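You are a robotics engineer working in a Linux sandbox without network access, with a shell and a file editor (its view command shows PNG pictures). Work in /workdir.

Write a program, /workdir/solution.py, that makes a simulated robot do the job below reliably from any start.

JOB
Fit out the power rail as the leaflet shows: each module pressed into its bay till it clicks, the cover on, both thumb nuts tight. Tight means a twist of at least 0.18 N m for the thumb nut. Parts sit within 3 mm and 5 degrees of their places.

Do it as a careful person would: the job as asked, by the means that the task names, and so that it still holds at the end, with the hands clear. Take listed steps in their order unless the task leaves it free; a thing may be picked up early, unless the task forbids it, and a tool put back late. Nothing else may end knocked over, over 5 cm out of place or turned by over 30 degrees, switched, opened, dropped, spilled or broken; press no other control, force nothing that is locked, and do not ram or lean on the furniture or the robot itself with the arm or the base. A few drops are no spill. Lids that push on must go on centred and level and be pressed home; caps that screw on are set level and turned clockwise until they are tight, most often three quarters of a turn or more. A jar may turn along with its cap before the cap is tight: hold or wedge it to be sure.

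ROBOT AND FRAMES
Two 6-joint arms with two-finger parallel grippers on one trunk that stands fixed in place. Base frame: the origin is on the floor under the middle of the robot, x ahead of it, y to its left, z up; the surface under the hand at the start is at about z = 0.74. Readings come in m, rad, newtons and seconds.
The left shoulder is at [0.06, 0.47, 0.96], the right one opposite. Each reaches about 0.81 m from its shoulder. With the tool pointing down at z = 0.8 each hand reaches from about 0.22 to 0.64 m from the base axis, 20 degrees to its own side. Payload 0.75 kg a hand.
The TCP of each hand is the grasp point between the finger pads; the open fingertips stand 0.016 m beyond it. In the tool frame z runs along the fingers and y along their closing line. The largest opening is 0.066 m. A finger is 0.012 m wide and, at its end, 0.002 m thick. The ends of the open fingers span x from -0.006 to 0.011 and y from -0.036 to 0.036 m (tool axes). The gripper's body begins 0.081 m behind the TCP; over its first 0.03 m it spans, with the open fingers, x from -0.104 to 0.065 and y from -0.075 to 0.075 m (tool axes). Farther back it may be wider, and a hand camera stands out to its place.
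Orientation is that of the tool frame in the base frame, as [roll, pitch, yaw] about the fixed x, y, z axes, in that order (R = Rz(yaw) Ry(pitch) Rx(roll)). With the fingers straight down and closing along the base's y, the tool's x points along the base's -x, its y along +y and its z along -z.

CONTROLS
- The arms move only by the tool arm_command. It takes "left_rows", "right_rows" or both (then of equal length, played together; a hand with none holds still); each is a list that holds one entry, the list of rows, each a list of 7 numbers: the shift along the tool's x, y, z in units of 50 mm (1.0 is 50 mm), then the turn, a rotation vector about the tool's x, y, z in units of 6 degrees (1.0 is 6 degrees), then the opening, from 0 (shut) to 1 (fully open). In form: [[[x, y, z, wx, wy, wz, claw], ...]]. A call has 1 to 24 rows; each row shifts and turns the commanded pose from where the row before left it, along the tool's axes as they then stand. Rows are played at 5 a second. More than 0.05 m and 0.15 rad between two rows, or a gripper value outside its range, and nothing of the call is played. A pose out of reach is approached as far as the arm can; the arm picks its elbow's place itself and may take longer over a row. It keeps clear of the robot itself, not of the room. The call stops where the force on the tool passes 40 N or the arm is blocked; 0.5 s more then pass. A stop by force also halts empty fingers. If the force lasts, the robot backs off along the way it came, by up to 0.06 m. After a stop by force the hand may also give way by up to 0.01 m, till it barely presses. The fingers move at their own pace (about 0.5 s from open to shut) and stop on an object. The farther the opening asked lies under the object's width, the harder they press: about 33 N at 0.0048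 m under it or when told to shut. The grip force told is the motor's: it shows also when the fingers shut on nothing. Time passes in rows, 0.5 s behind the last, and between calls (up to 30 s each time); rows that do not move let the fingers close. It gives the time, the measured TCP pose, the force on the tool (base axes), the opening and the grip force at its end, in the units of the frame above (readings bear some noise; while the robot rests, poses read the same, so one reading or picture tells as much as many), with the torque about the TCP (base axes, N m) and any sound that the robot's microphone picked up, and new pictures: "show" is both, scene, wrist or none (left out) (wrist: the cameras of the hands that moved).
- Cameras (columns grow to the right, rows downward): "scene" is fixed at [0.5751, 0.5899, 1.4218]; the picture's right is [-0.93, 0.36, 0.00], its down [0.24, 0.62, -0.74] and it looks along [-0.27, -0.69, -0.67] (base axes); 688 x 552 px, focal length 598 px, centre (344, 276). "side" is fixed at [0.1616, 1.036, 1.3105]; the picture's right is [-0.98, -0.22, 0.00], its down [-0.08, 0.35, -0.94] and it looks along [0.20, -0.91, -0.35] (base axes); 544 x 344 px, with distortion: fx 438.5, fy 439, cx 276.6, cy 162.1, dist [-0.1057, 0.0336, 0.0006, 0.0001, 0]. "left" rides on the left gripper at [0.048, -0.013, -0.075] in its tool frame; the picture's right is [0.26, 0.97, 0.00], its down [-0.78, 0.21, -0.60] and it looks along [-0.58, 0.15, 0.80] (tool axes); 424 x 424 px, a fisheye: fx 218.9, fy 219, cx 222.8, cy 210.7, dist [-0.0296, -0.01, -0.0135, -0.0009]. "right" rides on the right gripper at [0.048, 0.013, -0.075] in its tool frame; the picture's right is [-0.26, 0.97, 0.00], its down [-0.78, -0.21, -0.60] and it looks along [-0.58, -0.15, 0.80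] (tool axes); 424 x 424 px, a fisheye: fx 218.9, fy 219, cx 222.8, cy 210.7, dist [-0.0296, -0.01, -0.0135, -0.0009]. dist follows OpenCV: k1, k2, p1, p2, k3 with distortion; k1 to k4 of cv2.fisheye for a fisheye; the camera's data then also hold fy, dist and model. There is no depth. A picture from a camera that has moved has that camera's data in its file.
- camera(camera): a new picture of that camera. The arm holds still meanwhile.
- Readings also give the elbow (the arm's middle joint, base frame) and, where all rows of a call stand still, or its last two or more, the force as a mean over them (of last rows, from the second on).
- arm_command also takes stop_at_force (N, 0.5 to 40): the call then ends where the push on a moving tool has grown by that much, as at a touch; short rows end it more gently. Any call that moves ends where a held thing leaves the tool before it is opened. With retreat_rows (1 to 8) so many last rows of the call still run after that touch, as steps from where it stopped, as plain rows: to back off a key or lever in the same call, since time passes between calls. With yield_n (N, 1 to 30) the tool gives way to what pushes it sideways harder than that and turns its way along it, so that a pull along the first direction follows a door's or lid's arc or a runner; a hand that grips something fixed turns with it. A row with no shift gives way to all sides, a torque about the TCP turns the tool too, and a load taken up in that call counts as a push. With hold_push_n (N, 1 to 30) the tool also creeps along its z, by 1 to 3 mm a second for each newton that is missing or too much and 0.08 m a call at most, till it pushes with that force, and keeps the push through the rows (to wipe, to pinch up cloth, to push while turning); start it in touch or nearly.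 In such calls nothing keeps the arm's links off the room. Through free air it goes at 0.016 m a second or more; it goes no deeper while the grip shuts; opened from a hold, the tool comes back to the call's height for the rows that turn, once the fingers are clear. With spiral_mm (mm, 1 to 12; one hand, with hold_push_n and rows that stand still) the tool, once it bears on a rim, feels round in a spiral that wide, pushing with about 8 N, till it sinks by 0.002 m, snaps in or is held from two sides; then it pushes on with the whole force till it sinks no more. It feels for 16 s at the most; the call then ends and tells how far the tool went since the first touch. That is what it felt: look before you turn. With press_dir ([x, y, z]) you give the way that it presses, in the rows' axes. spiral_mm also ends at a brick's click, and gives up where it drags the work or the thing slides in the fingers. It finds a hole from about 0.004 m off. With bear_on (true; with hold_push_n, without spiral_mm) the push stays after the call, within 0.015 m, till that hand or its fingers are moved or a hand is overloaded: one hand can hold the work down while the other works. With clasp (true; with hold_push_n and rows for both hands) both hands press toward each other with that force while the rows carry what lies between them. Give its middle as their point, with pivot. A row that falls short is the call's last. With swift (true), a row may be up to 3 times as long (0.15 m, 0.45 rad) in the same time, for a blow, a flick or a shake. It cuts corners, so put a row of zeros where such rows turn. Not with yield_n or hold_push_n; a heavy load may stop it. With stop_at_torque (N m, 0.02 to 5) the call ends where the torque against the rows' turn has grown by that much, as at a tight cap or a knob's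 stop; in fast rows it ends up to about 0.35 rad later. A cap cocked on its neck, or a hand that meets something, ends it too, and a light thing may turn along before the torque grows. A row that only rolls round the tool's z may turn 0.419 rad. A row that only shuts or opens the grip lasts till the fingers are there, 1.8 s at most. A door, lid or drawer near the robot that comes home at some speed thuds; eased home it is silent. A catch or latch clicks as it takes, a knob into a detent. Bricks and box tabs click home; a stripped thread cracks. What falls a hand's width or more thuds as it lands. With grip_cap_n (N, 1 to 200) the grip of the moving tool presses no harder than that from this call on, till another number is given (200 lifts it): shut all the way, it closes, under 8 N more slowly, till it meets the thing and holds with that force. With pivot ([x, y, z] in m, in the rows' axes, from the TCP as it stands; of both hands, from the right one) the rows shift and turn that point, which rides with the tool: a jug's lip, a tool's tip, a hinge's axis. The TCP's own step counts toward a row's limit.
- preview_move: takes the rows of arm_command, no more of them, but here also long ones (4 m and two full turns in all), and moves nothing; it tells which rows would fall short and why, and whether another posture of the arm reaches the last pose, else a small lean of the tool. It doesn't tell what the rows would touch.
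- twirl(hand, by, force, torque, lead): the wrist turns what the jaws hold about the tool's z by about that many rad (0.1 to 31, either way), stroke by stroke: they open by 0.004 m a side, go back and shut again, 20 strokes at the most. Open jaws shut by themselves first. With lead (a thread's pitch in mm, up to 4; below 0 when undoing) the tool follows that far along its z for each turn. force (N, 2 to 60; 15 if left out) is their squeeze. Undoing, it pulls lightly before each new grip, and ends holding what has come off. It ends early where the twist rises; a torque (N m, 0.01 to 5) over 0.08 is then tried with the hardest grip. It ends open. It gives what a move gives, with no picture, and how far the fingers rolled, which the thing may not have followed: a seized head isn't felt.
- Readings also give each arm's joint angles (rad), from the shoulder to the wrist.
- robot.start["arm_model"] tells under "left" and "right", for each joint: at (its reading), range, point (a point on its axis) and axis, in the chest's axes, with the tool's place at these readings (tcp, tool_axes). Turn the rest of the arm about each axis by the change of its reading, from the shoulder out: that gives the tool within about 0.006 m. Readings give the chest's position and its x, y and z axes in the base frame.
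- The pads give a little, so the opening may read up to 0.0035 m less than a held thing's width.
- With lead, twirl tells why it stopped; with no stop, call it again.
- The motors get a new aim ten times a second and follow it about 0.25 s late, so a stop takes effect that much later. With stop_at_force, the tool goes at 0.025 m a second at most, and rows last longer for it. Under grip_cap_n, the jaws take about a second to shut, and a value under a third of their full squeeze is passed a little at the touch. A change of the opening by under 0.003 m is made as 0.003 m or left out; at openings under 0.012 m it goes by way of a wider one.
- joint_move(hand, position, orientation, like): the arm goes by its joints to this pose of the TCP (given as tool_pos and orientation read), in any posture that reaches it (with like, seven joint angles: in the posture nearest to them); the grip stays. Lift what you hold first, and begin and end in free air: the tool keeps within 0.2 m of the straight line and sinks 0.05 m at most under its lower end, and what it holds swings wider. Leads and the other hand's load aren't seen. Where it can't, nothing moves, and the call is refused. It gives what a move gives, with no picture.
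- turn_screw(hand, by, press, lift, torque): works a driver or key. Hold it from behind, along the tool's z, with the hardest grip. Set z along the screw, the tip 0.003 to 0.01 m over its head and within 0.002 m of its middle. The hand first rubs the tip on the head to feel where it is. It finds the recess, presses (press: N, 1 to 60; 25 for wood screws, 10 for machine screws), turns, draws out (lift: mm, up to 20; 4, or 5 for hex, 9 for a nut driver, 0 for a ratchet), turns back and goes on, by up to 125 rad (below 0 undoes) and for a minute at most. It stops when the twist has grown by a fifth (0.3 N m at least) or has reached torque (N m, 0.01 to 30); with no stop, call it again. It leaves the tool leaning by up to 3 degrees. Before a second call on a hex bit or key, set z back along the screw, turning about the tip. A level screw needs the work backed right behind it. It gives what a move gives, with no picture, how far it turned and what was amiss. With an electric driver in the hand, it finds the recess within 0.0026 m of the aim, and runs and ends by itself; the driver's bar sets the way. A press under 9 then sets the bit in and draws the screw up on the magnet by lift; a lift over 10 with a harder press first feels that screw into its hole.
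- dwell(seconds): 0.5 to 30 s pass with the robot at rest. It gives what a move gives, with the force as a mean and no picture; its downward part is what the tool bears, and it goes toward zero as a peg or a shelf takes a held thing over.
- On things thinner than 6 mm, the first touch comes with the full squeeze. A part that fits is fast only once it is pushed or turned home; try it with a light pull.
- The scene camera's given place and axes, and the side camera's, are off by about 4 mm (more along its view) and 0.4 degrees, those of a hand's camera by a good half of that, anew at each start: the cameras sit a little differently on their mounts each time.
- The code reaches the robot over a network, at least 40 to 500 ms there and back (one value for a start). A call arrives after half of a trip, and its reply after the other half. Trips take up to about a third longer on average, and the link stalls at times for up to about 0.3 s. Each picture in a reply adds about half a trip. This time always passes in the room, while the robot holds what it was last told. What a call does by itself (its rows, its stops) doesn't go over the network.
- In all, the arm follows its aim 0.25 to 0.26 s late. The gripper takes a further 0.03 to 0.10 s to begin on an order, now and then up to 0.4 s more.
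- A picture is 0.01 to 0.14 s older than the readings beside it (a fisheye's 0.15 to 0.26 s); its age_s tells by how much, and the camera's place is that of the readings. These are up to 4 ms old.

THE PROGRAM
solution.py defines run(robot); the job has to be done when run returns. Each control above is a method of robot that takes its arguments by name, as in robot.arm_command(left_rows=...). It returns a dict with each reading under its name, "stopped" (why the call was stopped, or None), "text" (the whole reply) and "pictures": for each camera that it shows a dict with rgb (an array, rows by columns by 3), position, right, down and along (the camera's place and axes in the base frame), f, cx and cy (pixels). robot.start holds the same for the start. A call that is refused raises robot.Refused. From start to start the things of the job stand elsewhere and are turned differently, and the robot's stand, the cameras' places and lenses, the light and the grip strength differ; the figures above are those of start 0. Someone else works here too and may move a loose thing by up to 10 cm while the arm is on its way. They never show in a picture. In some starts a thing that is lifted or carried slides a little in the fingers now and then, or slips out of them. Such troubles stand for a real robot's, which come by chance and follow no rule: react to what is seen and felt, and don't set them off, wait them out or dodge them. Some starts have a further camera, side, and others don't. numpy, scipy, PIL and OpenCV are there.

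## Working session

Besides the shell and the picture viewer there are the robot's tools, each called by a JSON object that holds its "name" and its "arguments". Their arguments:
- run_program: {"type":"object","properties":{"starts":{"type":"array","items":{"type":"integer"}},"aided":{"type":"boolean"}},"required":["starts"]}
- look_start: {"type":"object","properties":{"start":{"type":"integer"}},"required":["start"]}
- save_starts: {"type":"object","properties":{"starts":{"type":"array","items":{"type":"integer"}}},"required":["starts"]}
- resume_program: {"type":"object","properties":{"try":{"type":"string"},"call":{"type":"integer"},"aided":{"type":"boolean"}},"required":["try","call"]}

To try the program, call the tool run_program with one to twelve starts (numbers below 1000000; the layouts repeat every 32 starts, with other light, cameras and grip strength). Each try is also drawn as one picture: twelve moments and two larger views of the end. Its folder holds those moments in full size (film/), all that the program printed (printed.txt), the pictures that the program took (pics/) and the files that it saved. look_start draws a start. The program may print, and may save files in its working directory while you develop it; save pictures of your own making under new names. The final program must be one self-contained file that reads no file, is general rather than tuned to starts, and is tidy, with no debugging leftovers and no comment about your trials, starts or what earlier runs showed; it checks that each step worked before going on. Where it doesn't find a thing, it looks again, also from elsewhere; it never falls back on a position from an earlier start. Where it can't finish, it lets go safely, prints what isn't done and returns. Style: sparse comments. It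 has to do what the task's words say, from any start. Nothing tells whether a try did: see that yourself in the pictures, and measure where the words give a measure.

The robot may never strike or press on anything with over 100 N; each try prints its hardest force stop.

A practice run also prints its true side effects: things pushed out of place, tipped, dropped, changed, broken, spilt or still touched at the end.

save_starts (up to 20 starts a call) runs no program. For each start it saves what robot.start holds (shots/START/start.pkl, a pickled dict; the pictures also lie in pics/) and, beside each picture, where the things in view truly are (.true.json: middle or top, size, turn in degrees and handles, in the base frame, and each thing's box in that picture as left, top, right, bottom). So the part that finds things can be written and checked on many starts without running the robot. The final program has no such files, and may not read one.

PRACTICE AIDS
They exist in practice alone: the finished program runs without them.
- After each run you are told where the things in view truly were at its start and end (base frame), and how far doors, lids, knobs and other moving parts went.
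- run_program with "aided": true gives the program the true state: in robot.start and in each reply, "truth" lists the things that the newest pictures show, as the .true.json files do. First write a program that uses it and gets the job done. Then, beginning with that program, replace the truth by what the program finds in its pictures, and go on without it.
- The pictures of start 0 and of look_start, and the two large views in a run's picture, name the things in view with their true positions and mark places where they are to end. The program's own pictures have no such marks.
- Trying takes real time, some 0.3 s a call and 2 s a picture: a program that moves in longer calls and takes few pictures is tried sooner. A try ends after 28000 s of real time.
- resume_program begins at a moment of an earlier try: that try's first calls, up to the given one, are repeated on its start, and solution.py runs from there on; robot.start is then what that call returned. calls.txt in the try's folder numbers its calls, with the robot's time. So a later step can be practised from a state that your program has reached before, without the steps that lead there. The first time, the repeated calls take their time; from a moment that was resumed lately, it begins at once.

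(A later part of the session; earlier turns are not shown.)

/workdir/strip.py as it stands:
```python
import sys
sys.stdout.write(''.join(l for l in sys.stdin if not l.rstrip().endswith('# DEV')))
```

```bash
cd /workdir && cat build.sh && ./build.sh exp/whole.py && wc -l solution.py src/*
```

```text
#!/bin/bash
# build.sh [experiment]  : dev build;  build.sh final : final build
cd /workdir
if [ "$1" = final ]; then cat src/*.py | python3 strip.py > solution.py; else cat src/*.py $1 dev.py > solution.py; fi
python3 -m py_compile solution.py && wc -l solution.py
2260 solution.py
  2260 solution.py
   105 src/00_head.py
    45 src/10_kin.py
   142 src/20_cam.py
   151 src/30_fit.py
   177 src/40_parts.py
   187 src/50_arm.py
    64 src/60_terrain.py
   241 src/65_sight.py
   201 src/70_bench.py
    95 src/75_plan.py
   192 src/80_handle.py
   235 src/85_job.py
   108 src/87_cover.py
   176 src/88_nuts.py
    75 src/90_run.py
  4454 total
```

```bash
cd /workdir && cat src/00_head.py src/50_arm.py src/70_bench.py
```

```text
"""Fits out the power rail: four modules, the cover and two thumb nuts."""
import copy
import itertools
import math

import cv2
import numpy as np
from scipy.optimize import least_squares
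from scipy.spatial.transform import Rotation

X, Y, Z = np.eye(3)
MM = 0.001
DEG = math.pi / 180
SIDES = (-1, 1)
random = np.random.default_rng(0)


class Trouble(Exception):
    """A step did not work."""


# ---------------------------------------------------------------- poses (4 x 4, single or stacked)

def norm(v):
    return np.sqrt(np.einsum("...i,...i", v, v))


def unit(v):
    return v / norm(v)[..., None]


def rot(vector):
    vector = np.asarray(vector, float)
    return Rotation.from_rotvec(vector.reshape(-1, 3)).as_matrix().reshape(*vector.shape, 3)


def spin(axis, angle):
    return rot(np.multiply.outer(angle, axis))


def rotvec(T):
    return Rotation.from_matrix(T[..., :3, :3].reshape(-1, 3, 3)).as_rotvec().reshape(*T.shape[:-2], 3)


def pose(position=(0, 0, 0), axes=np.eye(3)):
    T = np.zeros(np.broadcast_shapes(np.shape(position)[:-1], axes.shape[:-2]) + (4, 4))
    T[..., :3, :3], T[..., :3, 3], T[..., 3, 3] = axes, position, 1
    return T


def place(T):
    return T[..., :3, 3]


def inv(T):
    back = T[..., :3, :3].swapaxes(-1, -2)
    return pose(-(back @ T[..., :3, 3:])[..., 0], back)


def apply(T, points):
    points = np.asarray(points, float)
    return points @ T[..., :3, :3].swapaxes(-1, -2) + (place(T) if points.ndim == 1 else place(T)[..., None, :])


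def shifted(T, by):
    return pose(place(T) + by, T[..., :3, :3])


def turned(T, vector, about):
    return pose(about, rot(vector)) @ shifted(T, -about)


def nudged(T, step):
    return pose(place(T) + step[..., :3], rot(step[..., 3:]) @ T[..., :3, :3])


def offset(T, origin):
    return np.concatenate([place(T) - place(origin), rotvec(T @ inv(origin))], -1)


def apart(A, B):
    step = offset(A, B)
    return norm(step[..., :3]), norm(step[..., 3:])


def between(A, B, shares):
    return nudged(A, np.multiply.outer(shares, offset(B, A)))


def leeway(shift, turn):
    """Six numbers from mm and degrees, each given once or for every axis."""
    return np.concatenate([np.ones(3) * shift * MM, np.ones(3) * turn * DEG])


def tool_axes(heading, lean):
    """Fingers point down and lean towards the heading; the camera is on the rear side."""
    return spin(Z, heading) @ spin(Y, math.pi - lean)


def tilt(T):
    return np.arccos(np.clip(T[..., 2, 2], -1, 1))


def level(T):
    return pose(place(T), spin(Z, np.arctan2(T[..., 1, 0], T[..., 0, 0])))


# ---------------------------------------------------------------- moving an arm

class Arm:
    """One arm. The poses it takes and tells are true ones: the errors of its readings are taken out."""

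    STRETCH = 0.597
    STIFFNESS = np.array([500, 295, 450, 200, 190, 100])
    STILL = np.array([0.5, 0.5, 0.8, 2.5, 2.0, 3.0]) * 1e-3

    def __init__(self, robot, side):
        self.robot, self.side = robot, side
        self.outward = 1 if side == "left" else -1
        self.chain = Chain(robot.start, side)
        self.reply = robot.start
        self.command = self.reading()
        self.claw = min(self.gap / WIDEST, 1.0)
        self.errors = np.zeros(6)
        self.mount = inv(self.command) @ Picture(robot.start["pictures"][side]).T
        # How far each joint rests from its aim after moving up and after moving down its range.
        self.lag = np.array([[-2.5, -6, -8, -4, 1, -3], [2.5, 36, 2, 3, 8, 4]]) * 1e-3
        self.load = self.grip = None

    def reading(self):
        axes = Rotation.from_euler("xyz", self.reply[self.side + "_orientation"]).as_matrix()
        return pose(self.reply[self.side + "_tool_pos"], axes)

    @property
    def T(self):
        return self.chain.forward(self.chain.inverse(self.reading()) + self.errors)

    @property
    def gap(self):
        return self.reply[self.side + "_finger_gap"]

    @property
    def force(self):
        return np.array(self.reply.get(self.side + "_mean force", self.reply[self.side + "_contact_force"]))

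    @property
    def twist(self):
        return self.reply[self.side + "_torque"][2]

    def angles(self, T):
        return self.chain.inverse(T) - self.errors

    def strain(self, T):
        """Zero for a comfortable pose, infinite for one that is out of reach."""
        q = self.angles(T)
        stretch = norm(self.chain.wrist(T))
        margin = np.minimum(q - self.chain.limits[0], self.chain.limits[1] - q).min(-1)
        ahead = self.chain.wrist(T)[..., 0]
        possible = (stretch < self.STRETCH - 0.004) & (stretch > 0.27) & (margin > 0.04) & (q[..., 4] > 0.3) & (ahead > 0.1)
        effort = ((np.maximum(stretch - 0.56, 0) / 0.04) ** 2 + (stretch > 0.585) + np.maximum(0.33 - stretch, 0) / 0.06
                  + np.maximum(0.6 - q[..., 4], 0) + np.maximum(0.25 - margin, 0))
        return np.where(possible, effort, np.inf)

    def within_reach(self, T):
        wrist = self.chain.wrist(T)
        spare = np.sqrt(np.maximum(self.STRETCH ** 2 - wrist[..., 2] ** 2, 0)) - norm(wrist[..., :2])
        return shifted(T, unit(wrist * [1, 1, 0]) * np.minimum(spare, 0)[..., None])

    def lag_scale(self, T):
        """The shoulder's friction grows with the arm's overhang."""
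        scale = np.ones((2, 6))
        scale[1, 1] = norm((place(T) - self.chain.shoulder)[:2]) / 0.6
        return scale

    def send(self, aims, rest=1, **options):
        """Plays commanded poses as they are. Tells whether the call ran to its end."""
        rows = []
        for aim in aims:
            distance, angle = apart(aim, self.command)
            count = max(1, math.ceil(distance / 0.048), math.ceil(angle / 0.145))
            for point in between(self.command, aim, np.arange(1, count + 1) / count):
                step = inv(self.command) @ point
                rows.append([*(place(step) / 0.05).tolist(), *(rotvec(step) / (6 * DEG)).tolist(), self.claw])
                self.command = point
        rows += [[0.0] * 6 + [self.claw]] * rest
        self.heard = ""
        for first in range(0, len(rows), 24):
            self.reply = self.robot.arm_command(**{self.side + "_rows": [rows[first:first + 24]]}, **options)
            self.heard += self.reply["text"]
            if self.reply["stopped"]:
                self.command = self.reading()
            if self.load and self.gap < 8 * MM:
                part, self.load = self.load, None
                part.T = self.T @ self.grip
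                raise Trouble(f"the {part.name} slipped out")
            if self.reply["stopped"]:
                return False
        return True

    def follow(self, path, free=True, **options):
        """Goes through true poses, aiming past each by the joints' friction."""
        q, lag = self.chain.inverse(self.reading()), self.lag * self.lag_scale(self.T)
        aim = np.clip(self.chain.inverse(self.command), q - lag.max(0), q - lag.min(0))
        began, falling, aims = q, np.zeros(6, int), []
        for T in self.within_reach(np.reshape(path, (-1, 4, 4))):
            goal = self.angles(T)
            moves = np.abs(goal - q) > self.STILL
            falling = np.where(moves, goal < q, falling)
            aim = np.where(moves, goal - np.choose(falling, self.lag * self.lag_scale(T)), aim)
            q = np.where(moves, goal, q)
            aims.append(self.chain.forward(aim))
        if not self.send(aims, **options):
            return False
        if free:
            rests = self.chain.inverse(self.reading()) - aim
            surprise = (rests - np.choose(falling, self.lag * self.lag_scale(self.T))) * (np.abs(q - began) > 2 * self.STILL)
            note("      surprise", self.side[0], surprise * 1e3, falling, self.lag * 1e3)  # DEV
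            self.learn(surprise, falling)
        return True

    def learn(self, surprise, falling):
        """Where the joints rest elsewhere than was thought, the commanded pose has drifted or their friction differs."""
        lost = np.abs(surprise).max() > 0.045
        self.command = self.chain.forward(self.chain.inverse(self.command) + surprise * (1 if lost else 0.4))
        if not lost:
            self.lag += 0.15 * surprise * np.where(falling == [[0], [1]], 1, -1)

    def line(self, A, B, step=12 * MM):
        distance, angle = apart(A, B)
        count = max(1, math.ceil(distance / step), math.ceil(angle / 0.12))
        return between(A, B, np.arange(1, count + 1) / count)

    def sweep(self, A, B):
        """From A to B by the joints, never lower than the straight line."""
        a, b = self.chain.inverse(A), self.chain.inverse(B)
        count = max(1, math.ceil(np.abs(b - a).max() / 0.12), math.ceil(apart(A, B)[0] / 0.035))
        shares = np.arange(1, count + 1) / count
        path = self.chain.forward(a + np.outer(shares, b - a))
        path[:, 2, 3] = np.maximum(path[:, 2, 3], A[2, 3] + shares * (B[2, 3] - A[2, 3]))
        return self.within_reach(path)

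    def go(self, T, step=12 * MM, **options):
        return self.follow(self.line(self.T, T, step), **options)

    def settle(self, T, tolerance=0.7 * MM, tries=3):
        """Corrects the last millimetres. The wrist moves in jerks, so it is left alone where it can be."""
        for _ in range(tries):
            miss = offset(T, self.T)
            if norm(miss[3:]) > 0.6 * DEG:
                self.go(T)
            elif norm(miss[:3]) > tolerance:
                q = self.chain.inverse(self.T)
                J = self.chain.jacobian(q)[:3, :3]
                q[:3] += J.T @ np.linalg.solve(J @ J.T + 0.08 ** 2 * np.eye(3), miss[:3])
                self.follow(self.chain.forward(q))

    def bear(self, path, force, point, **options):
        """Goes through poses in touch with something, aiming past them so that the joints' springs
        exert a force at a point of the tool. The shoulder keeps bearing down throughout."""
        path = self.within_reach(np.reshape(path, (-1, 4, 4)))
        q, falling, aims = self.chain.inverse(self.reading()), None, []
        for T, load in zip(path, np.broadcast_to(force, (len(path), 3))):
            goal = self.angles(T)
            torques = self.chain.jacobian(goal).T @ np.concatenate([load, np.cross(T[:3, :3] @ point, load)])
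            moves = np.abs(goal - q) > 2 * self.STILL
            falling = np.where(moves, goal < q, torques < 0 if falling is None else falling) & (np.arange(6) != 1)
            q = np.where(moves, goal, q)
            aims.append(self.chain.forward(goal + torques / self.STIFFNESS - np.choose(falling, self.lag * self.lag_scale(T))))
        return self.send(aims, **options)

    def open(self, gap):
        self.claw = float(np.clip(gap / WIDEST, 0, 1))
        self.send([], rest=3)

    def shoot(self):
        """A new picture, with its true place and with the fingers masked."""
        picture = Picture(self.robot.camera(camera=self.side)["pictures"][self.side])
        picture.angles, picture.tool = self.chain.inverse(self.reading()), self.T
        picture.T = picture.tool @ self.mount
        for solid in both_fingers(BLADE, self.gap) + both_fingers(KNUCKLE, self.gap):
            picture.blank(apply(picture.tool, solid))
        picture.mask[370:] = 0
        return picture

    def find_mount(self):
        """Finds where the camera really sits from where it sees the open fingers."""
        picture = Picture(self.robot.camera(camera=self.side)["pictures"][self.side])
        picture.T = self.mount
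        guesses = nudged(np.eye(4), random.normal(size=(1500, 6)) * leeway(2.5, 0.15))
        fit = search([picture], finger_shape(self.gap), guesses, leeway(1, 0.05), finalists=3)
        if fit.score > 0.5:
            self.mount = inv(fit.T) @ self.mount


# ---------------------------------------------------------------- the bench

class Bench:
    """The two arms and what they know of the table."""

    # Views of an arm's half of the board: how far out and back, then distance, heading and lean.
    ROUND = ((0.08, 0.03, 0.2, 0, 35), (0.22, 0.03, 0.25, -70, 20), (0.25, -0.05, 0.25, -20, 0), (0.25, 0.06, 0.25, 35, 25))

    def __init__(self, robot):
        self.arms = [Arm(robot, side) for side in ("left", "right")]
        self.rail = self.leaflet = self.board = None
        self.cover, self.parts = Cover(), []
        self.setbacks = 0

    def whim(self, size=None):
        """Noise that grows with the setbacks of a step, so that the same choice is not made over and over."""
        return random.normal(size=size) * 0.3 * np.clip(self.setbacks - 1, 0, 3)

    def things(self, *without):
        held = [arm.load for arm in self.arms]
        return [thing for thing in (self.rail, self.cover, self.leaflet, *self.parts)
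                if thing.T is not None and thing not in without and thing not in held]

    def terrain(self, *without):
        along = [-0.33, 0.33] + [apply(inv(self.board), part.centre)[0] for part in self.parts if part.T is not None]
        return Terrain(self.board, self.leaflet.T, self.things(*without), (min(along) - 0.055, max(along) + 0.055))

    def move_rail(self, T):
        self.rail.T = level(T)
        for thing in (self.cover, *self.parts):
            if thing.seat is not None:
                thing.T = self.rail.T @ thing.seat

    def travel(self, arm, goal):
        """Goes to a pose over everything, as low as is safe. An empty hand allows for parts that have been moved."""
        terrain, here, goal = self.terrain(), arm.T, arm.within_reach(goal)
        if not arm.load and apart(here, goal)[0] > 0.06:
            terrain.height = np.maximum(terrain.height, np.float32(BOARD_TOP + MODULE_TOP * MM))
        gap = max(arm.gap, arm.claw * WIDEST)
        for lift in np.arange(0, 0.3, 0.012):
            height = min(here[2, 3], goal[2, 3]) + lift
            up, over = (arm.within_reach(shifted(T, Z * max(height - T[2, 3], 0))) for T in (here, goal))
            path = arm.sweep(up, over)
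            check = np.concatenate([[up], path, nudged(path[:-1], offset(path[1:], path[:-1]) / 2)])
            clear = terrain.clears(check, gap, 12 * MM, 12 * MM).all()
            if clear and arm.load:
                corners = apply(check @ arm.grip, np.vstack(arm.load.shape.solids()))
                clear = terrain.headroom(corners, 20 * MM).min() > 14 * MM
            if clear:
                break
        else:
            raise Trouble(f"the {arm.side} hand has no clear way")
        rise = [*arm.line(here, up, 25 * MM), up] if apart(here, up)[0] > MM else []
        sink = [over, *arm.line(over, goal, 18 * MM)] if apart(over, goal)[0] > MM else []
        if not arm.follow([*rise, *path, *sink]) or apart(arm.T, goal)[0] > 25 * MM:
            raise Trouble(f"the {arm.side} hand was stopped on its way")

    def park(self, arm):
        rest = pose([0.30, 0.40 * arm.outward, 0.97], tool_axes(0, 0))
        if apart(arm.T, rest)[0] > 0.03:
            self.travel(arm, rest)

    def take_turn(self, arm):
        """Gets the other arm out of the way."""
        self.park(self.other(arm))

    def other(self, arm):
        return self.arms[arm is self.arms[0]]

    def nearest_arm(self, point):
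        return min(self.arms, key=lambda arm: norm(point - arm.chain.shoulder))

    def view(self, arm, target, distance, heading, lean, without=()):
        """A picture of the target from about this distance and way, or None where the hand cannot get there."""
        headings, leans, distances = np.meshgrid(np.arange(-180, 180, 10) * DEG, np.arange(-20, 66, 7.5) * DEG,
                                                 distance * np.array([1, 1.25, 1.6]))
        headings, leans, distances = headings.ravel(), leans.ravel(), distances.ravel()
        axes = tool_axes(headings, leans)
        eyes = target - axes @ unit(Z - 0.12 * X) * distances[:, None]
        tools = pose(eyes - axes @ place(arm.mount), axes)
        terrain = self.terrain()
        cost = (0.3 * arm.strain(tools) + 1 - np.cos(headings - heading - self.whim()) + 2 * (leans - lean) ** 2
                + 0.5 * (distances / distance - 1))
        cost[~terrain.clears(tools, WIDEST, 12 * MM, 15 * MM)] = np.inf
        cost[~self.terrain(*without).open_between(eyes, target, 15 * MM)] = np.inf
        if not np.isfinite(cost.min()):
            return None
        self.take_turn(arm)
        self.travel(arm, tools[cost.argmin()])
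        return arm.shoot()

    def round_views(self):
        return [(arm, apply(self.board, [-arm.outward * out, back, 0.05]), distance, arm.outward * heading * DEG, lean * DEG)
                for arm in self.arms[::-1] for out, back, distance, heading, lean in self.ROUND]

    # ------------------------------------------------------------ the first look round

    def first_sight(self, arm):
        """Finds the kit in a picture, with the arm's errors still unknown."""
        for y, lean in ((0.17, 30), (0.2, 42), (0.14, 18)):
            arm.follow(arm.sweep(arm.T, pose([0.36, y * arm.outward, 0.99], tool_axes(0, lean * DEG))))
            picture = arm.shoot()
            count = 30000
            kits = pose(random.normal(size=(count, 3)) * [0.06, 0.075, 0.003] + [0.56, -0.03, BOARD_TOP],
                        spin(Z, random.normal(size=count) * 0.06 - math.pi / 2))
            if self.rail:
                kits = nudged(self.rail.T, random.normal(size=(count, 6)) * [0.02, 0.02, 0.003, 0, 0, 0.03])
            tools = arm.chain.forward(picture.angles + random.normal(size=(count, 6)) * [0.6, 0.6, 1, 2.5, 2, 2.5] * DEG)
            fit = search([picture], KIT, picture.tool @ inv(tools) @ kits, leeway(3, 1), spreads=(6, 4, 3, 2), finalists=10)
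            if fit.score > 0.45 and fit.count > 200:
                return picture, fit
        raise Trouble("the rail is not in sight")

    def calibrate(self, sights):
        """Finds the joints' errors and the kit's place that explain all sights of the kit."""
        arm, picture, fit = sights[0]
        kit = shifted(level(fit.T), Z * (BOARD_TOP - fit.T[2, 3]))
        slack = np.concatenate([[0.1, 0.1, 2 * MM, 0.002, 0.002, 0.3]] + [leeway(1e3 * 2.5 * DEG, 2.5)] * 2)
        weights = []
        for _, picture, fit in sights:
            spread = np.linalg.inv(fit.info + 1e-3 * np.eye(6)) + np.diag(leeway(0.7, 0.2) ** 2)
            weights.append(np.linalg.cholesky(np.linalg.inv(spread)).T)

        def misfit(x):
            errors = dict(zip(self.arms, x[6:].reshape(2, 6)))
            rows = [x / slack]
            for (arm, picture, fit), weight in zip(sights, weights):
                camera = arm.chain.forward(picture.angles + errors[arm]) @ arm.mount
                rows.append(weight @ offset(picture.T @ inv(camera) @ nudged(kit, x[:6]), fit.T))
            return np.concatenate(rows)

        x = least_squares(misfit, np.zeros(18), x_scale=slack, loss="soft_l1", f_scale=2).x
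        for arm, errors in zip(self.arms, x[6:].reshape(2, 6)):
            arm.errors = errors
        kit = nudged(kit, x[:6])
        self.rail, self.board = Thing("rail", RAIL, kit), kit @ pose(BOARD_AT)
        self.cover.T = kit @ pose(COVER_AT)

    def find_leaflet(self, sights):
        """Where it is not seen, it is taken to stand right behind the board."""
        for _, picture, fit in sights:
            picture.T, fit.T = self.rail.T @ inv(fit.T) @ picture.T, self.rail.T
        count = 4000
        guesses = self.board @ pose(random.uniform(-1, 1, (count, 3)) * [0.13, 0.06, 0] + [0, 0.17, -0.002],
                                    spin(Z, random.uniform(-0.25, 0.25, count)))
        fit = search([sight[1] for sight in sights[:2]], LEAFLET, guesses, leeway((5, 5, 1), (0.5, 0.2, 1)))
        self.leaflet = Thing("leaflet", LEAFLET, fit.T if fit.score > 0.3 else self.board @ pose(0.115 * Y))

    def survey(self):
        sights = []
        for arm in self.arms:
            arm.open(WIDEST)
            arm.find_mount()
        for arm in self.arms:
            sights.append((arm, *self.first_sight(arm)))
            self.calibrate(sights)
        self.find_leaflet(sights)
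        for arm, *way in self.round_views():
            picture = self.view(arm, *way, [self.rail])
            fit = picture and self.find_kit(picture, 2.0 / sum(sight[0] is arm for sight in sights))
            note("kit", arm.side, fit and fit.score, fit and fit.count)  # DEV
            if fit and fit.score > 0.5:
                sights.append((arm, picture, fit))
                self.calibrate(sights)
        self.find_leaflet(sights)
        pictures = [picture for _, picture, _ in sights]
        self.parts = [*(Module(colour) for colour in sorted(ORDER)), Nut(), Nut()]
        for part in self.parts:
            self.discover(part, pictures)

    def find_kit(self, picture, doubt):
        """Fits the kit to a picture from a camera that may be so many degrees off."""
        errors = nudged(picture.tool, random.normal(size=(3000, 6)) * leeway(1.5 * doubt, doubt))
        return search([picture], KIT, errors @ inv(picture.tool) @ self.rail.T, leeway(1.5, 0.6), finalists=4)

    def discover(self, part, pictures, heights=(0.0,), refuted=()):
        """Looks for a part anywhere in the pictures but at the refuted places. Tells whether it was found."""
        others, terrain, found = self.things(part), self.terrain(part), []
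        taken = [*refuted, *(other.centre for other in others if other in self.parts)]
        for height in heights:
            for centre in part.peaks(pictures, self.board, BOARD_TOP + part.middle[2] + height, terrain, others)[:4]:
                near = sorted((p for p in pictures if p.shows(centre)), key=lambda p: norm(place(p.T) - centre))[:3]
                if not near:
                    continue
                fit = part.locate(near, centre, others)
                contrast = part.contrast(near, fit.T)
                note(part.name, "candidate", centre * 1e3, len(near), fit.score, fit.count, contrast, show(fit.T, part))  # DEV
                centre = apply(fit.T, part.middle)
                free = terrain.headroom(centre[None], 0) > -12 * MM and all(norm(centre - at) > 15 * MM for at in taken)
                if fit.score > 0.33 and contrast > 0.08 and free:
                    found.append((fit.score + 0.4 * min(contrast, 0.9), fit.T))
                    if found[-1][0] > 0.75:
                        break
            if found:
                part.T, part.tally = max(found, key=lambda pair: pair[0])[1], 0.0
                for picture in pictures:
                    part.weigh_sides(picture, others)
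                return True
        return False
```

```bash
cd /workdir && cat src/75_plan.py src/80_handle.py
```

```text
# ---------------------------------------------------------------- choosing grasps

def bother(arm, terrain, tools, gap):
    """What it costs to have the hand at each pose; infinite where it cannot be there."""
    cost = np.full(tools.shape[:-2], np.inf)
    fine = (tools[..., 2, 2] < -0.25) & (np.abs(tools[..., 2, 1]) < 0.45) & (norm(arm.chain.wrist(tools)) < arm.STRETCH)
    cost[fine] = arm.strain(tools[fine]) + 3 * tools[fine][:, 2, 1] ** 2
    for aside, above, penalty in ((0, 0, np.inf), (4 * MM, MM, 0.8), (10 * MM, MM, 0.2)):
        fine = np.isfinite(cost)
        cost[fine] += np.where(terrain.clears(tools[fine], gap, aside, above), 0, penalty)
    return cost


class Plan:
    """The cheapest way for a part to its goal. It may be put down and taken anew, also by the other hand."""

    REGRASP = 3.0

    def __init__(self, bench, part, goal):
        self.bench, self.part, self.goals = bench, part, part.alike(goal)
        self.terrain = bench.terrain(part)
        self.grasps, self.price = part.grasps()
        self.rests, self.groups, self.risk = self.resting_poses()
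        arrive = np.array([self.arrival(arm, self.grasps).min(0) for arm in bench.arms])
        self.holding, self.lying = arrive, np.full(len(self.risk), np.inf)
        if len(self.rests):
            costs = np.array([self.access(arm, self.rests, self.grasps) for arm in bench.arms])
            costs = np.minimum.reduceat(costs, np.unique(self.groups, return_index=True)[1], 1)
            for _ in range(4):
                self.lying = (costs + (self.holding + self.price)[:, None]).min((0, 2)) + self.risk + self.REGRASP
                self.holding = np.minimum(arrive, (costs + self.lying[:, None]).min(1))
            self.holding = np.minimum(self.holding, np.where(self.grasps[:, 2, 2] < -0.3, self.lying.min() + 5, np.inf))

    def resting_poses(self):
        """Poses on free, flat spots, in groups that look alike, and how risky each group is."""
        part, board, terrain = self.part, self.bench.board, self.terrain
        spots = apply(board, [[x * MM, y * MM, 0] for x in range(-260, 261, 40) for y in (-141, -65, -35, 1, 35, 65)])
        spots[:, 2] = terrain.top(spots, -0.55 * part.width)
        ways = [(axes, 0.0) for axes in board[:3, :3] @ spin(Z, part.rest_turns)]
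        if not part.upright:
            ways += [(yaw @ face, 1.0) for yaw in board[:3, :3] @ spin(Z, np.arange(0, 360, 30) * DEG) for face in part.sides]
        rests, groups, risks = [], [], []
        for axes, way_risk in ways:
            outline = part.shape.edges[:, 0] @ axes.T
            poses = part.poses(spots * [1, 1, 0], axes)
            poses[:, 2, 3] = spots[:, 2] - outline[:, 2].min()
            tight, near = (terrain.top(place(poses)[:, None] + outline, margin).max(1) > spots[:, 2] + MM
                           for margin in (4 * MM, 14 * MM))
            risk = way_risk + 0.5 * near + 0.3 * (spots[:, 2] < BOARD_TOP - 5 * MM)
            for k in np.flatnonzero(~tight & (np.abs(spots[:, 2] - BOARD_TOP + 5 * MM) < 10 * MM)):
                variants = part.alike(poses[k])[::18 if way_risk else 1]
                rests += list(variants)
                groups += [len(risks)] * len(variants)
                risks.append(risk[k])
        return np.array(rests), np.array(groups), np.array(risks)

    def access(self, arm, poses, tools):
        return bother(arm, self.terrain, poses[:, None] @ tools, self.part.opening)

    def arrival(self, arm, tools):
        """The hand has to stay above the part's underside: flatter grips are poor at guiding it."""
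        flat = apply(tools, np.vstack(BODY))[..., 2].min(-1) < 5 * MM
        return np.where(flat, np.inf, bother(arm, self.terrain, self.goals[:, None] @ tools, self.part.width + 2 * MM))

    def first_grasp(self):
        """The cost from where the part lies, the arm that is to take it there and its tool's pose."""
        poses = self.part.alike(self.part.T)
        sunk = np.clip(-self.terrain.headroom(apply(self.part.T, self.part.shape.edges[:, 0]), -6 * MM), 0, 5 * MM)
        costs = np.array([self.access(arm, shifted(poses, Z * sunk), self.grasps) for arm in self.bench.arms])
        costs += (self.holding + self.price)[:, None] + np.abs(self.bench.whim((len(costs), 1, len(self.grasps))))
        hand, variant, grasp = np.unravel_index(costs.argmin(), costs.shape)
        self.part.T = poses[variant]
        note("plan", self.part.name, self.bench.arms[hand].side, costs.min(), "lean", 180 - tilt(self.grasps[grasp]) / DEG, "closing", self.grasps[grasp][:3, 1], "rests", len(self.rests))  # DEV
        return costs.min(), self.bench.arms[hand], self.part.T @ self.grasps[grasp]

    def best_rest(self, arm):
        """The cost by way of the best spot to put the held part down, its pose there and the tool's.

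        A part that is held too flat for any spot is set down tilted, and rights itself."""
        grip = arm.grip
        for extra in range(4):
            access = self.access(arm, self.rests, inv(grip)[None])[:, 0]
            costs = access + np.minimum(self.lying, 100 + self.risk)[self.groups] + extra
            if np.isfinite(costs).any():
                return costs.min(), self.rests[costs.argmin()], self.rests[costs.argmin()] @ inv(grip)
            grip = turned(grip, 0.25 * np.cross(Z, grip[:3, 2]), apply(grip, self.part.middle))
        return np.inf, None, None

    def arrives(self, arm):
        """Whether the held part should go straight to its goal."""
        cost = self.arrival(arm, inv(arm.grip)[None]).min()
        note("next", cost, self.best_rest(arm)[0])  # DEV
        return cost < self.best_rest(arm)[0]


# ---------------------------------------------------------------- handling parts

class Handler(Bench):
    """Takes parts, carries them and puts them down."""

    def find(self, part):
        if part.T is None or not self.look_closely(part):
            self.seek(part)

    def look_closely(self, part):
        """Finds the part's pose, and the side of its rib, from near by. Tells whether it is about where it was."""
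        arm = self.nearest_arm(part.centre)
        toward = part.centre - arm.chain.shoulder
        if isinstance(part, Module):
            toward = part.T[:3, 1] * np.sign(part.T[:3, 1] @ toward)
        picture = self.view(arm, part.centre, 0.135 + 0.4 * part.width, math.atan2(toward[1], toward[0]), 30 * DEG, [part])
        return picture is None or self.sight(part, picture, isinstance(part, SmallPart))

    def sight(self, part, picture, afresh=False):
        """Takes the part's pose from a picture. Tells whether it is there."""
        others = self.things(part)
        fit = refit(picture, part.shape, part.T, part.doubt, others)
        if isinstance(part, SmallPart) and (afresh or fit.score < 0.55):
            fit = surest([fit, part.locate([picture], part.centre, others)])
        contrast = part.contrast([picture], fit.T)
        note("sight", part.name, fit.score, fit.count, "contrast", contrast, show(fit.T, part), "moved", (apply(fit.T, part.middle) - part.centre) * 1e3)  # DEV
        keep(picture, part, fit, others, "sight")  # DEV
        if fit.score < (part.least if contrast > 0.03 else 0.62):
            return False
        part.update(part.at_rest(fit.T))
        part.weigh_sides(picture, others)
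        note("   tally", getattr(part, "tally", 0), show(part.T, part))  # DEV
        return True

    def seek(self, part):
        """Looks for a part round the place where it was, then all over the board."""
        note("SEEK", part.name)  # DEV
        views, pictures, refuted = self.round_views(), [], []
        if part.T is not None:
            target = place(part.T) * [1, 1, 0] + Z * (BOARD_TOP + 0.04)
            arm = self.nearest_arm(target)
            views.sort(key=lambda view: view[0] is not arm)
            views = [(arm, target, 0.24, arm.outward * heading * DEG, 15 * DEG) for heading in (-20, -90, 40)] + views
        part.T = part.seat = None
        for view in views:
            picture = self.view(*view, [self.rail])
            if picture is None:
                continue
            pictures.append(picture)
            if self.discover(part, pictures, np.array([0, RIM, BLOCK + COVER_TOP]) * MM, refuted):
                centre = part.centre
                if self.look_closely(part):
                    return
                refuted.append(centre)
                part.T = None
        raise Trouble(f"the {part.name} is not in sight")

    def pick(self, arm, part, tool):
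        """Tells whether the part was taken; if not, it lies otherwise than was thought."""
        self.take_turn(arm)
        arm.open(part.opening)
        planned = part.T
        closing = tool[:3, 1]
        back = unit(Z - closing * closing[2])
        self.travel(arm, shifted(tool, back * (0.45 * part.width + 22 * MM)))
        if not self.sight(part, arm.shoot()):
            self.seek(part)
            return False
        distance, angle = apart(part.T, planned)
        tool = part.T @ inv(planned) @ tool
        if distance > 8 * MM or angle > 10 * DEG or norm(arm.chain.wrist(tool)) > arm.STRETCH:
            return False
        arm.go(shifted(tool, back * (0.45 * part.width + 10 * MM)))
        if not arm.go(tool, 8 * MM):
            raise Trouble(f"the {arm.side} hand met something at the {part.name}")
        arm.settle(tool, MM, 2)
        note("at grasp", offset(arm.T, tool) * U, arm.force)  # DEV
        arm.open(0)
        note("gap", arm.gap * 1e3, offset(arm.T, tool) * U, arm.force)  # DEV
        if abs(arm.gap - part.width + 1.3 * MM) > 2.2 * MM:
            arm.open(part.opening)
            arm.go(shifted(tool, back * 40 * MM))
            return False
        arm.load, arm.grip = part, part.squared(inv(arm.T) @ part.T)
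        arm.go(shifted(arm.T, Z * 30 * MM))
        self.check_grip(arm, arm.shoot())
        return True

    def check_grip(self, arm, picture):
        """Finds how the part sits in the fingers."""
        part, view, grip = arm.load, picture.taken_from(arm.mount), arm.load.squared(arm.grip)
        others = [Thing("", thing.shape, inv(picture.tool) @ thing.T) for thing in self.things()]
        fit = refit(view, part.shape, grip, part.play, others)
        slid = refit(view, part.shape, grip, part.slide, others)
        note("grip", fit.score, slid.score, fit.count, offset(fit.T, arm.grip) * U, offset(slid.T, fit.T) * U, "gap", arm.gap * 1e3)  # DEV
        fit = slid if slid.score > fit.score + 0.06 else fit
        keep(picture, part, Fit(picture.tool @ fit.T, fit.score), self.things(), "grip")  # DEV
        if fit.score < 0.4:
            raise Trouble(f"the {part.name} is not in the hand")
        part.T = picture.tool @ fit.T
        part.weigh_sides(picture, ())
        arm.grip = inv(picture.tool) @ part.T

    def let_go(self, arm, gap):
        part = arm.load
        part.T, arm.load = arm.T @ arm.grip, None
        arm.follow(arm.T, free=False, rest=0)
        arm.open(gap)
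        arm.go(shifted(arm.T, Z * 35 * MM))

    def put_down(self, arm, T, tool):
        part = arm.load
        if T is None:
            raise Trouble(f"there is no spot for the {part.name}")
        self.travel(arm, shifted(tool, Z * 10 * MM))
        arm.go(shifted(tool, -Z * 1.5 * MM), 4 * MM, free=False)
        note("put down", show(T, part), offset(arm.T, tool) * U, arm.force)  # DEV
        self.let_go(arm, part.opening)
        part.T = T

    def fingertips_on(self, point, gap, headings):
        """The arm, its pose and its fingertip's corner that suit best to press on a point."""
        headings, leans = (v.ravel() for v in np.meshgrid(headings, np.arange(-45, 70, 5) * DEG))
        axes = self.rail.T[:3, :3] @ tool_axes(headings, leans)
        corners = TIP + np.outer(np.sign(leans), X * 5.25 * MM)
        tools = pose(point - (axes @ corners[..., None])[..., 0], axes)
        terrain = self.terrain()
        costs = np.array([bother(arm, terrain, shifted(tools, Z * 4 * MM), gap) + leans ** 2 + 0.2 * (leans < 0)
                          + 10 * np.maximum(arm.angles(tools)[:, 1] - 1.0, 0) + 0.3 * (norm(place(arm.T) - point) > 0.15)
                          for arm in self.arms])
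        if not np.isfinite(costs.min()):
            raise Trouble("no hand can press there")
        hand, best = np.unravel_index(costs.argmin(), costs.shape)
        note("fingertips", self.arms[hand].side, costs.min(), headings[best] / DEG, leans[best] / DEG)  # DEV
        return self.arms[hand], tools[best], corners[best]

    def drag(self, part):
        """Draws a part that no hand can take a little way into the open, with the fingertips on its top."""
        column = part.centre + np.outer(np.arange(40) * MM, Z)
        top = column[part.shape.hides(apply(inv(part.T), column), apply(inv(part.T), part.centre + Z), 0).sum()]
        arm, tool, corner = self.fingertips_on(top, 0.0, np.arange(0, 180, 10) * DEG)
        ways = spin(Z, np.arange(12) * math.pi / 6)[..., 0] * 35 * MM
        around = self.terrain(part).top(apply(part.T, part.shape.edges[:, 0]) + ways[:, None], 12 * MM)
        crowded = (around > BOARD_TOP + 5 * MM).mean(1)
        way = ways[np.argmin(5 * crowded + norm(top + ways - arm.chain.shoulder) / 0.07 + self.whim(len(ways)))]
        note("DRAG", part.name, top * 1e3, way * 1e3, crowded)  # DEV
        self.take_turn(arm)
        arm.open(0)
        self.travel(arm, shifted(tool, Z * 10 * MM))
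        pressed = shifted(tool, -Z * 2 * MM)
        arm.bear([*arm.line(arm.T, pressed, 3 * MM), *arm.line(pressed, shifted(pressed, way), 3 * MM)], -3 * Z, corner)
        note("   dragged", offset(arm.T, tool) * U, arm.force)  # DEV
        part.T = shifted(part.T, (place(arm.T) - place(tool)) * [1, 1, 0])
        arm.go(shifted(arm.T, Z * 30 * MM), 6 * MM, free=False)
        arm.open(part.opening)
        self.find(part)

    def take(self, part, goal):
        """Takes the part as the best plan for its goal has it. Returns the arm and the plan."""
        for _ in range(4):
            plan = Plan(self, part, goal)
            cost, arm, tool = plan.first_grasp()
            if not np.isfinite(plan.holding).any():
                raise Trouble(f"no hand can bring the {part.name} to its place")
            if not np.isfinite(cost):
                self.drag(part)
            elif self.pick(arm, part, tool):
                return arm, plan
            self.setbacks += 1
        raise Trouble(f"the {part.name} cannot be taken")

    def fetch(self, part, goal):
        """Takes the part till it is held in a way that suits its goal. Returns the arm."""
        for _ in range(6):
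            arm, plan = self.take(part, goal)
            if plan.arrives(arm):
                return arm
            self.put_down(arm, *plan.best_rest(arm)[1:])
        raise Trouble(f"the {part.name} cannot be taken in the right way")

    def put_aside(self, arm):
        """Puts the held part on a free spot, the cover back on its bars."""
        part, held = arm.load, arm.T @ arm.grip
        if part is self.cover:
            rests = self.board @ pose(COVER_AT - BOARD_AT, QUARTERS[::2])
            rest = rests[apart(rests, held)[1].argmin()]
            self.put_down(arm, rest, rest @ inv(arm.grip))
        else:
            part.T = held
            self.put_down(arm, *Plan(self, part, self.rail.T @ pose(Z * STUD_TOP * MM)).best_rest(arm)[1:])
```

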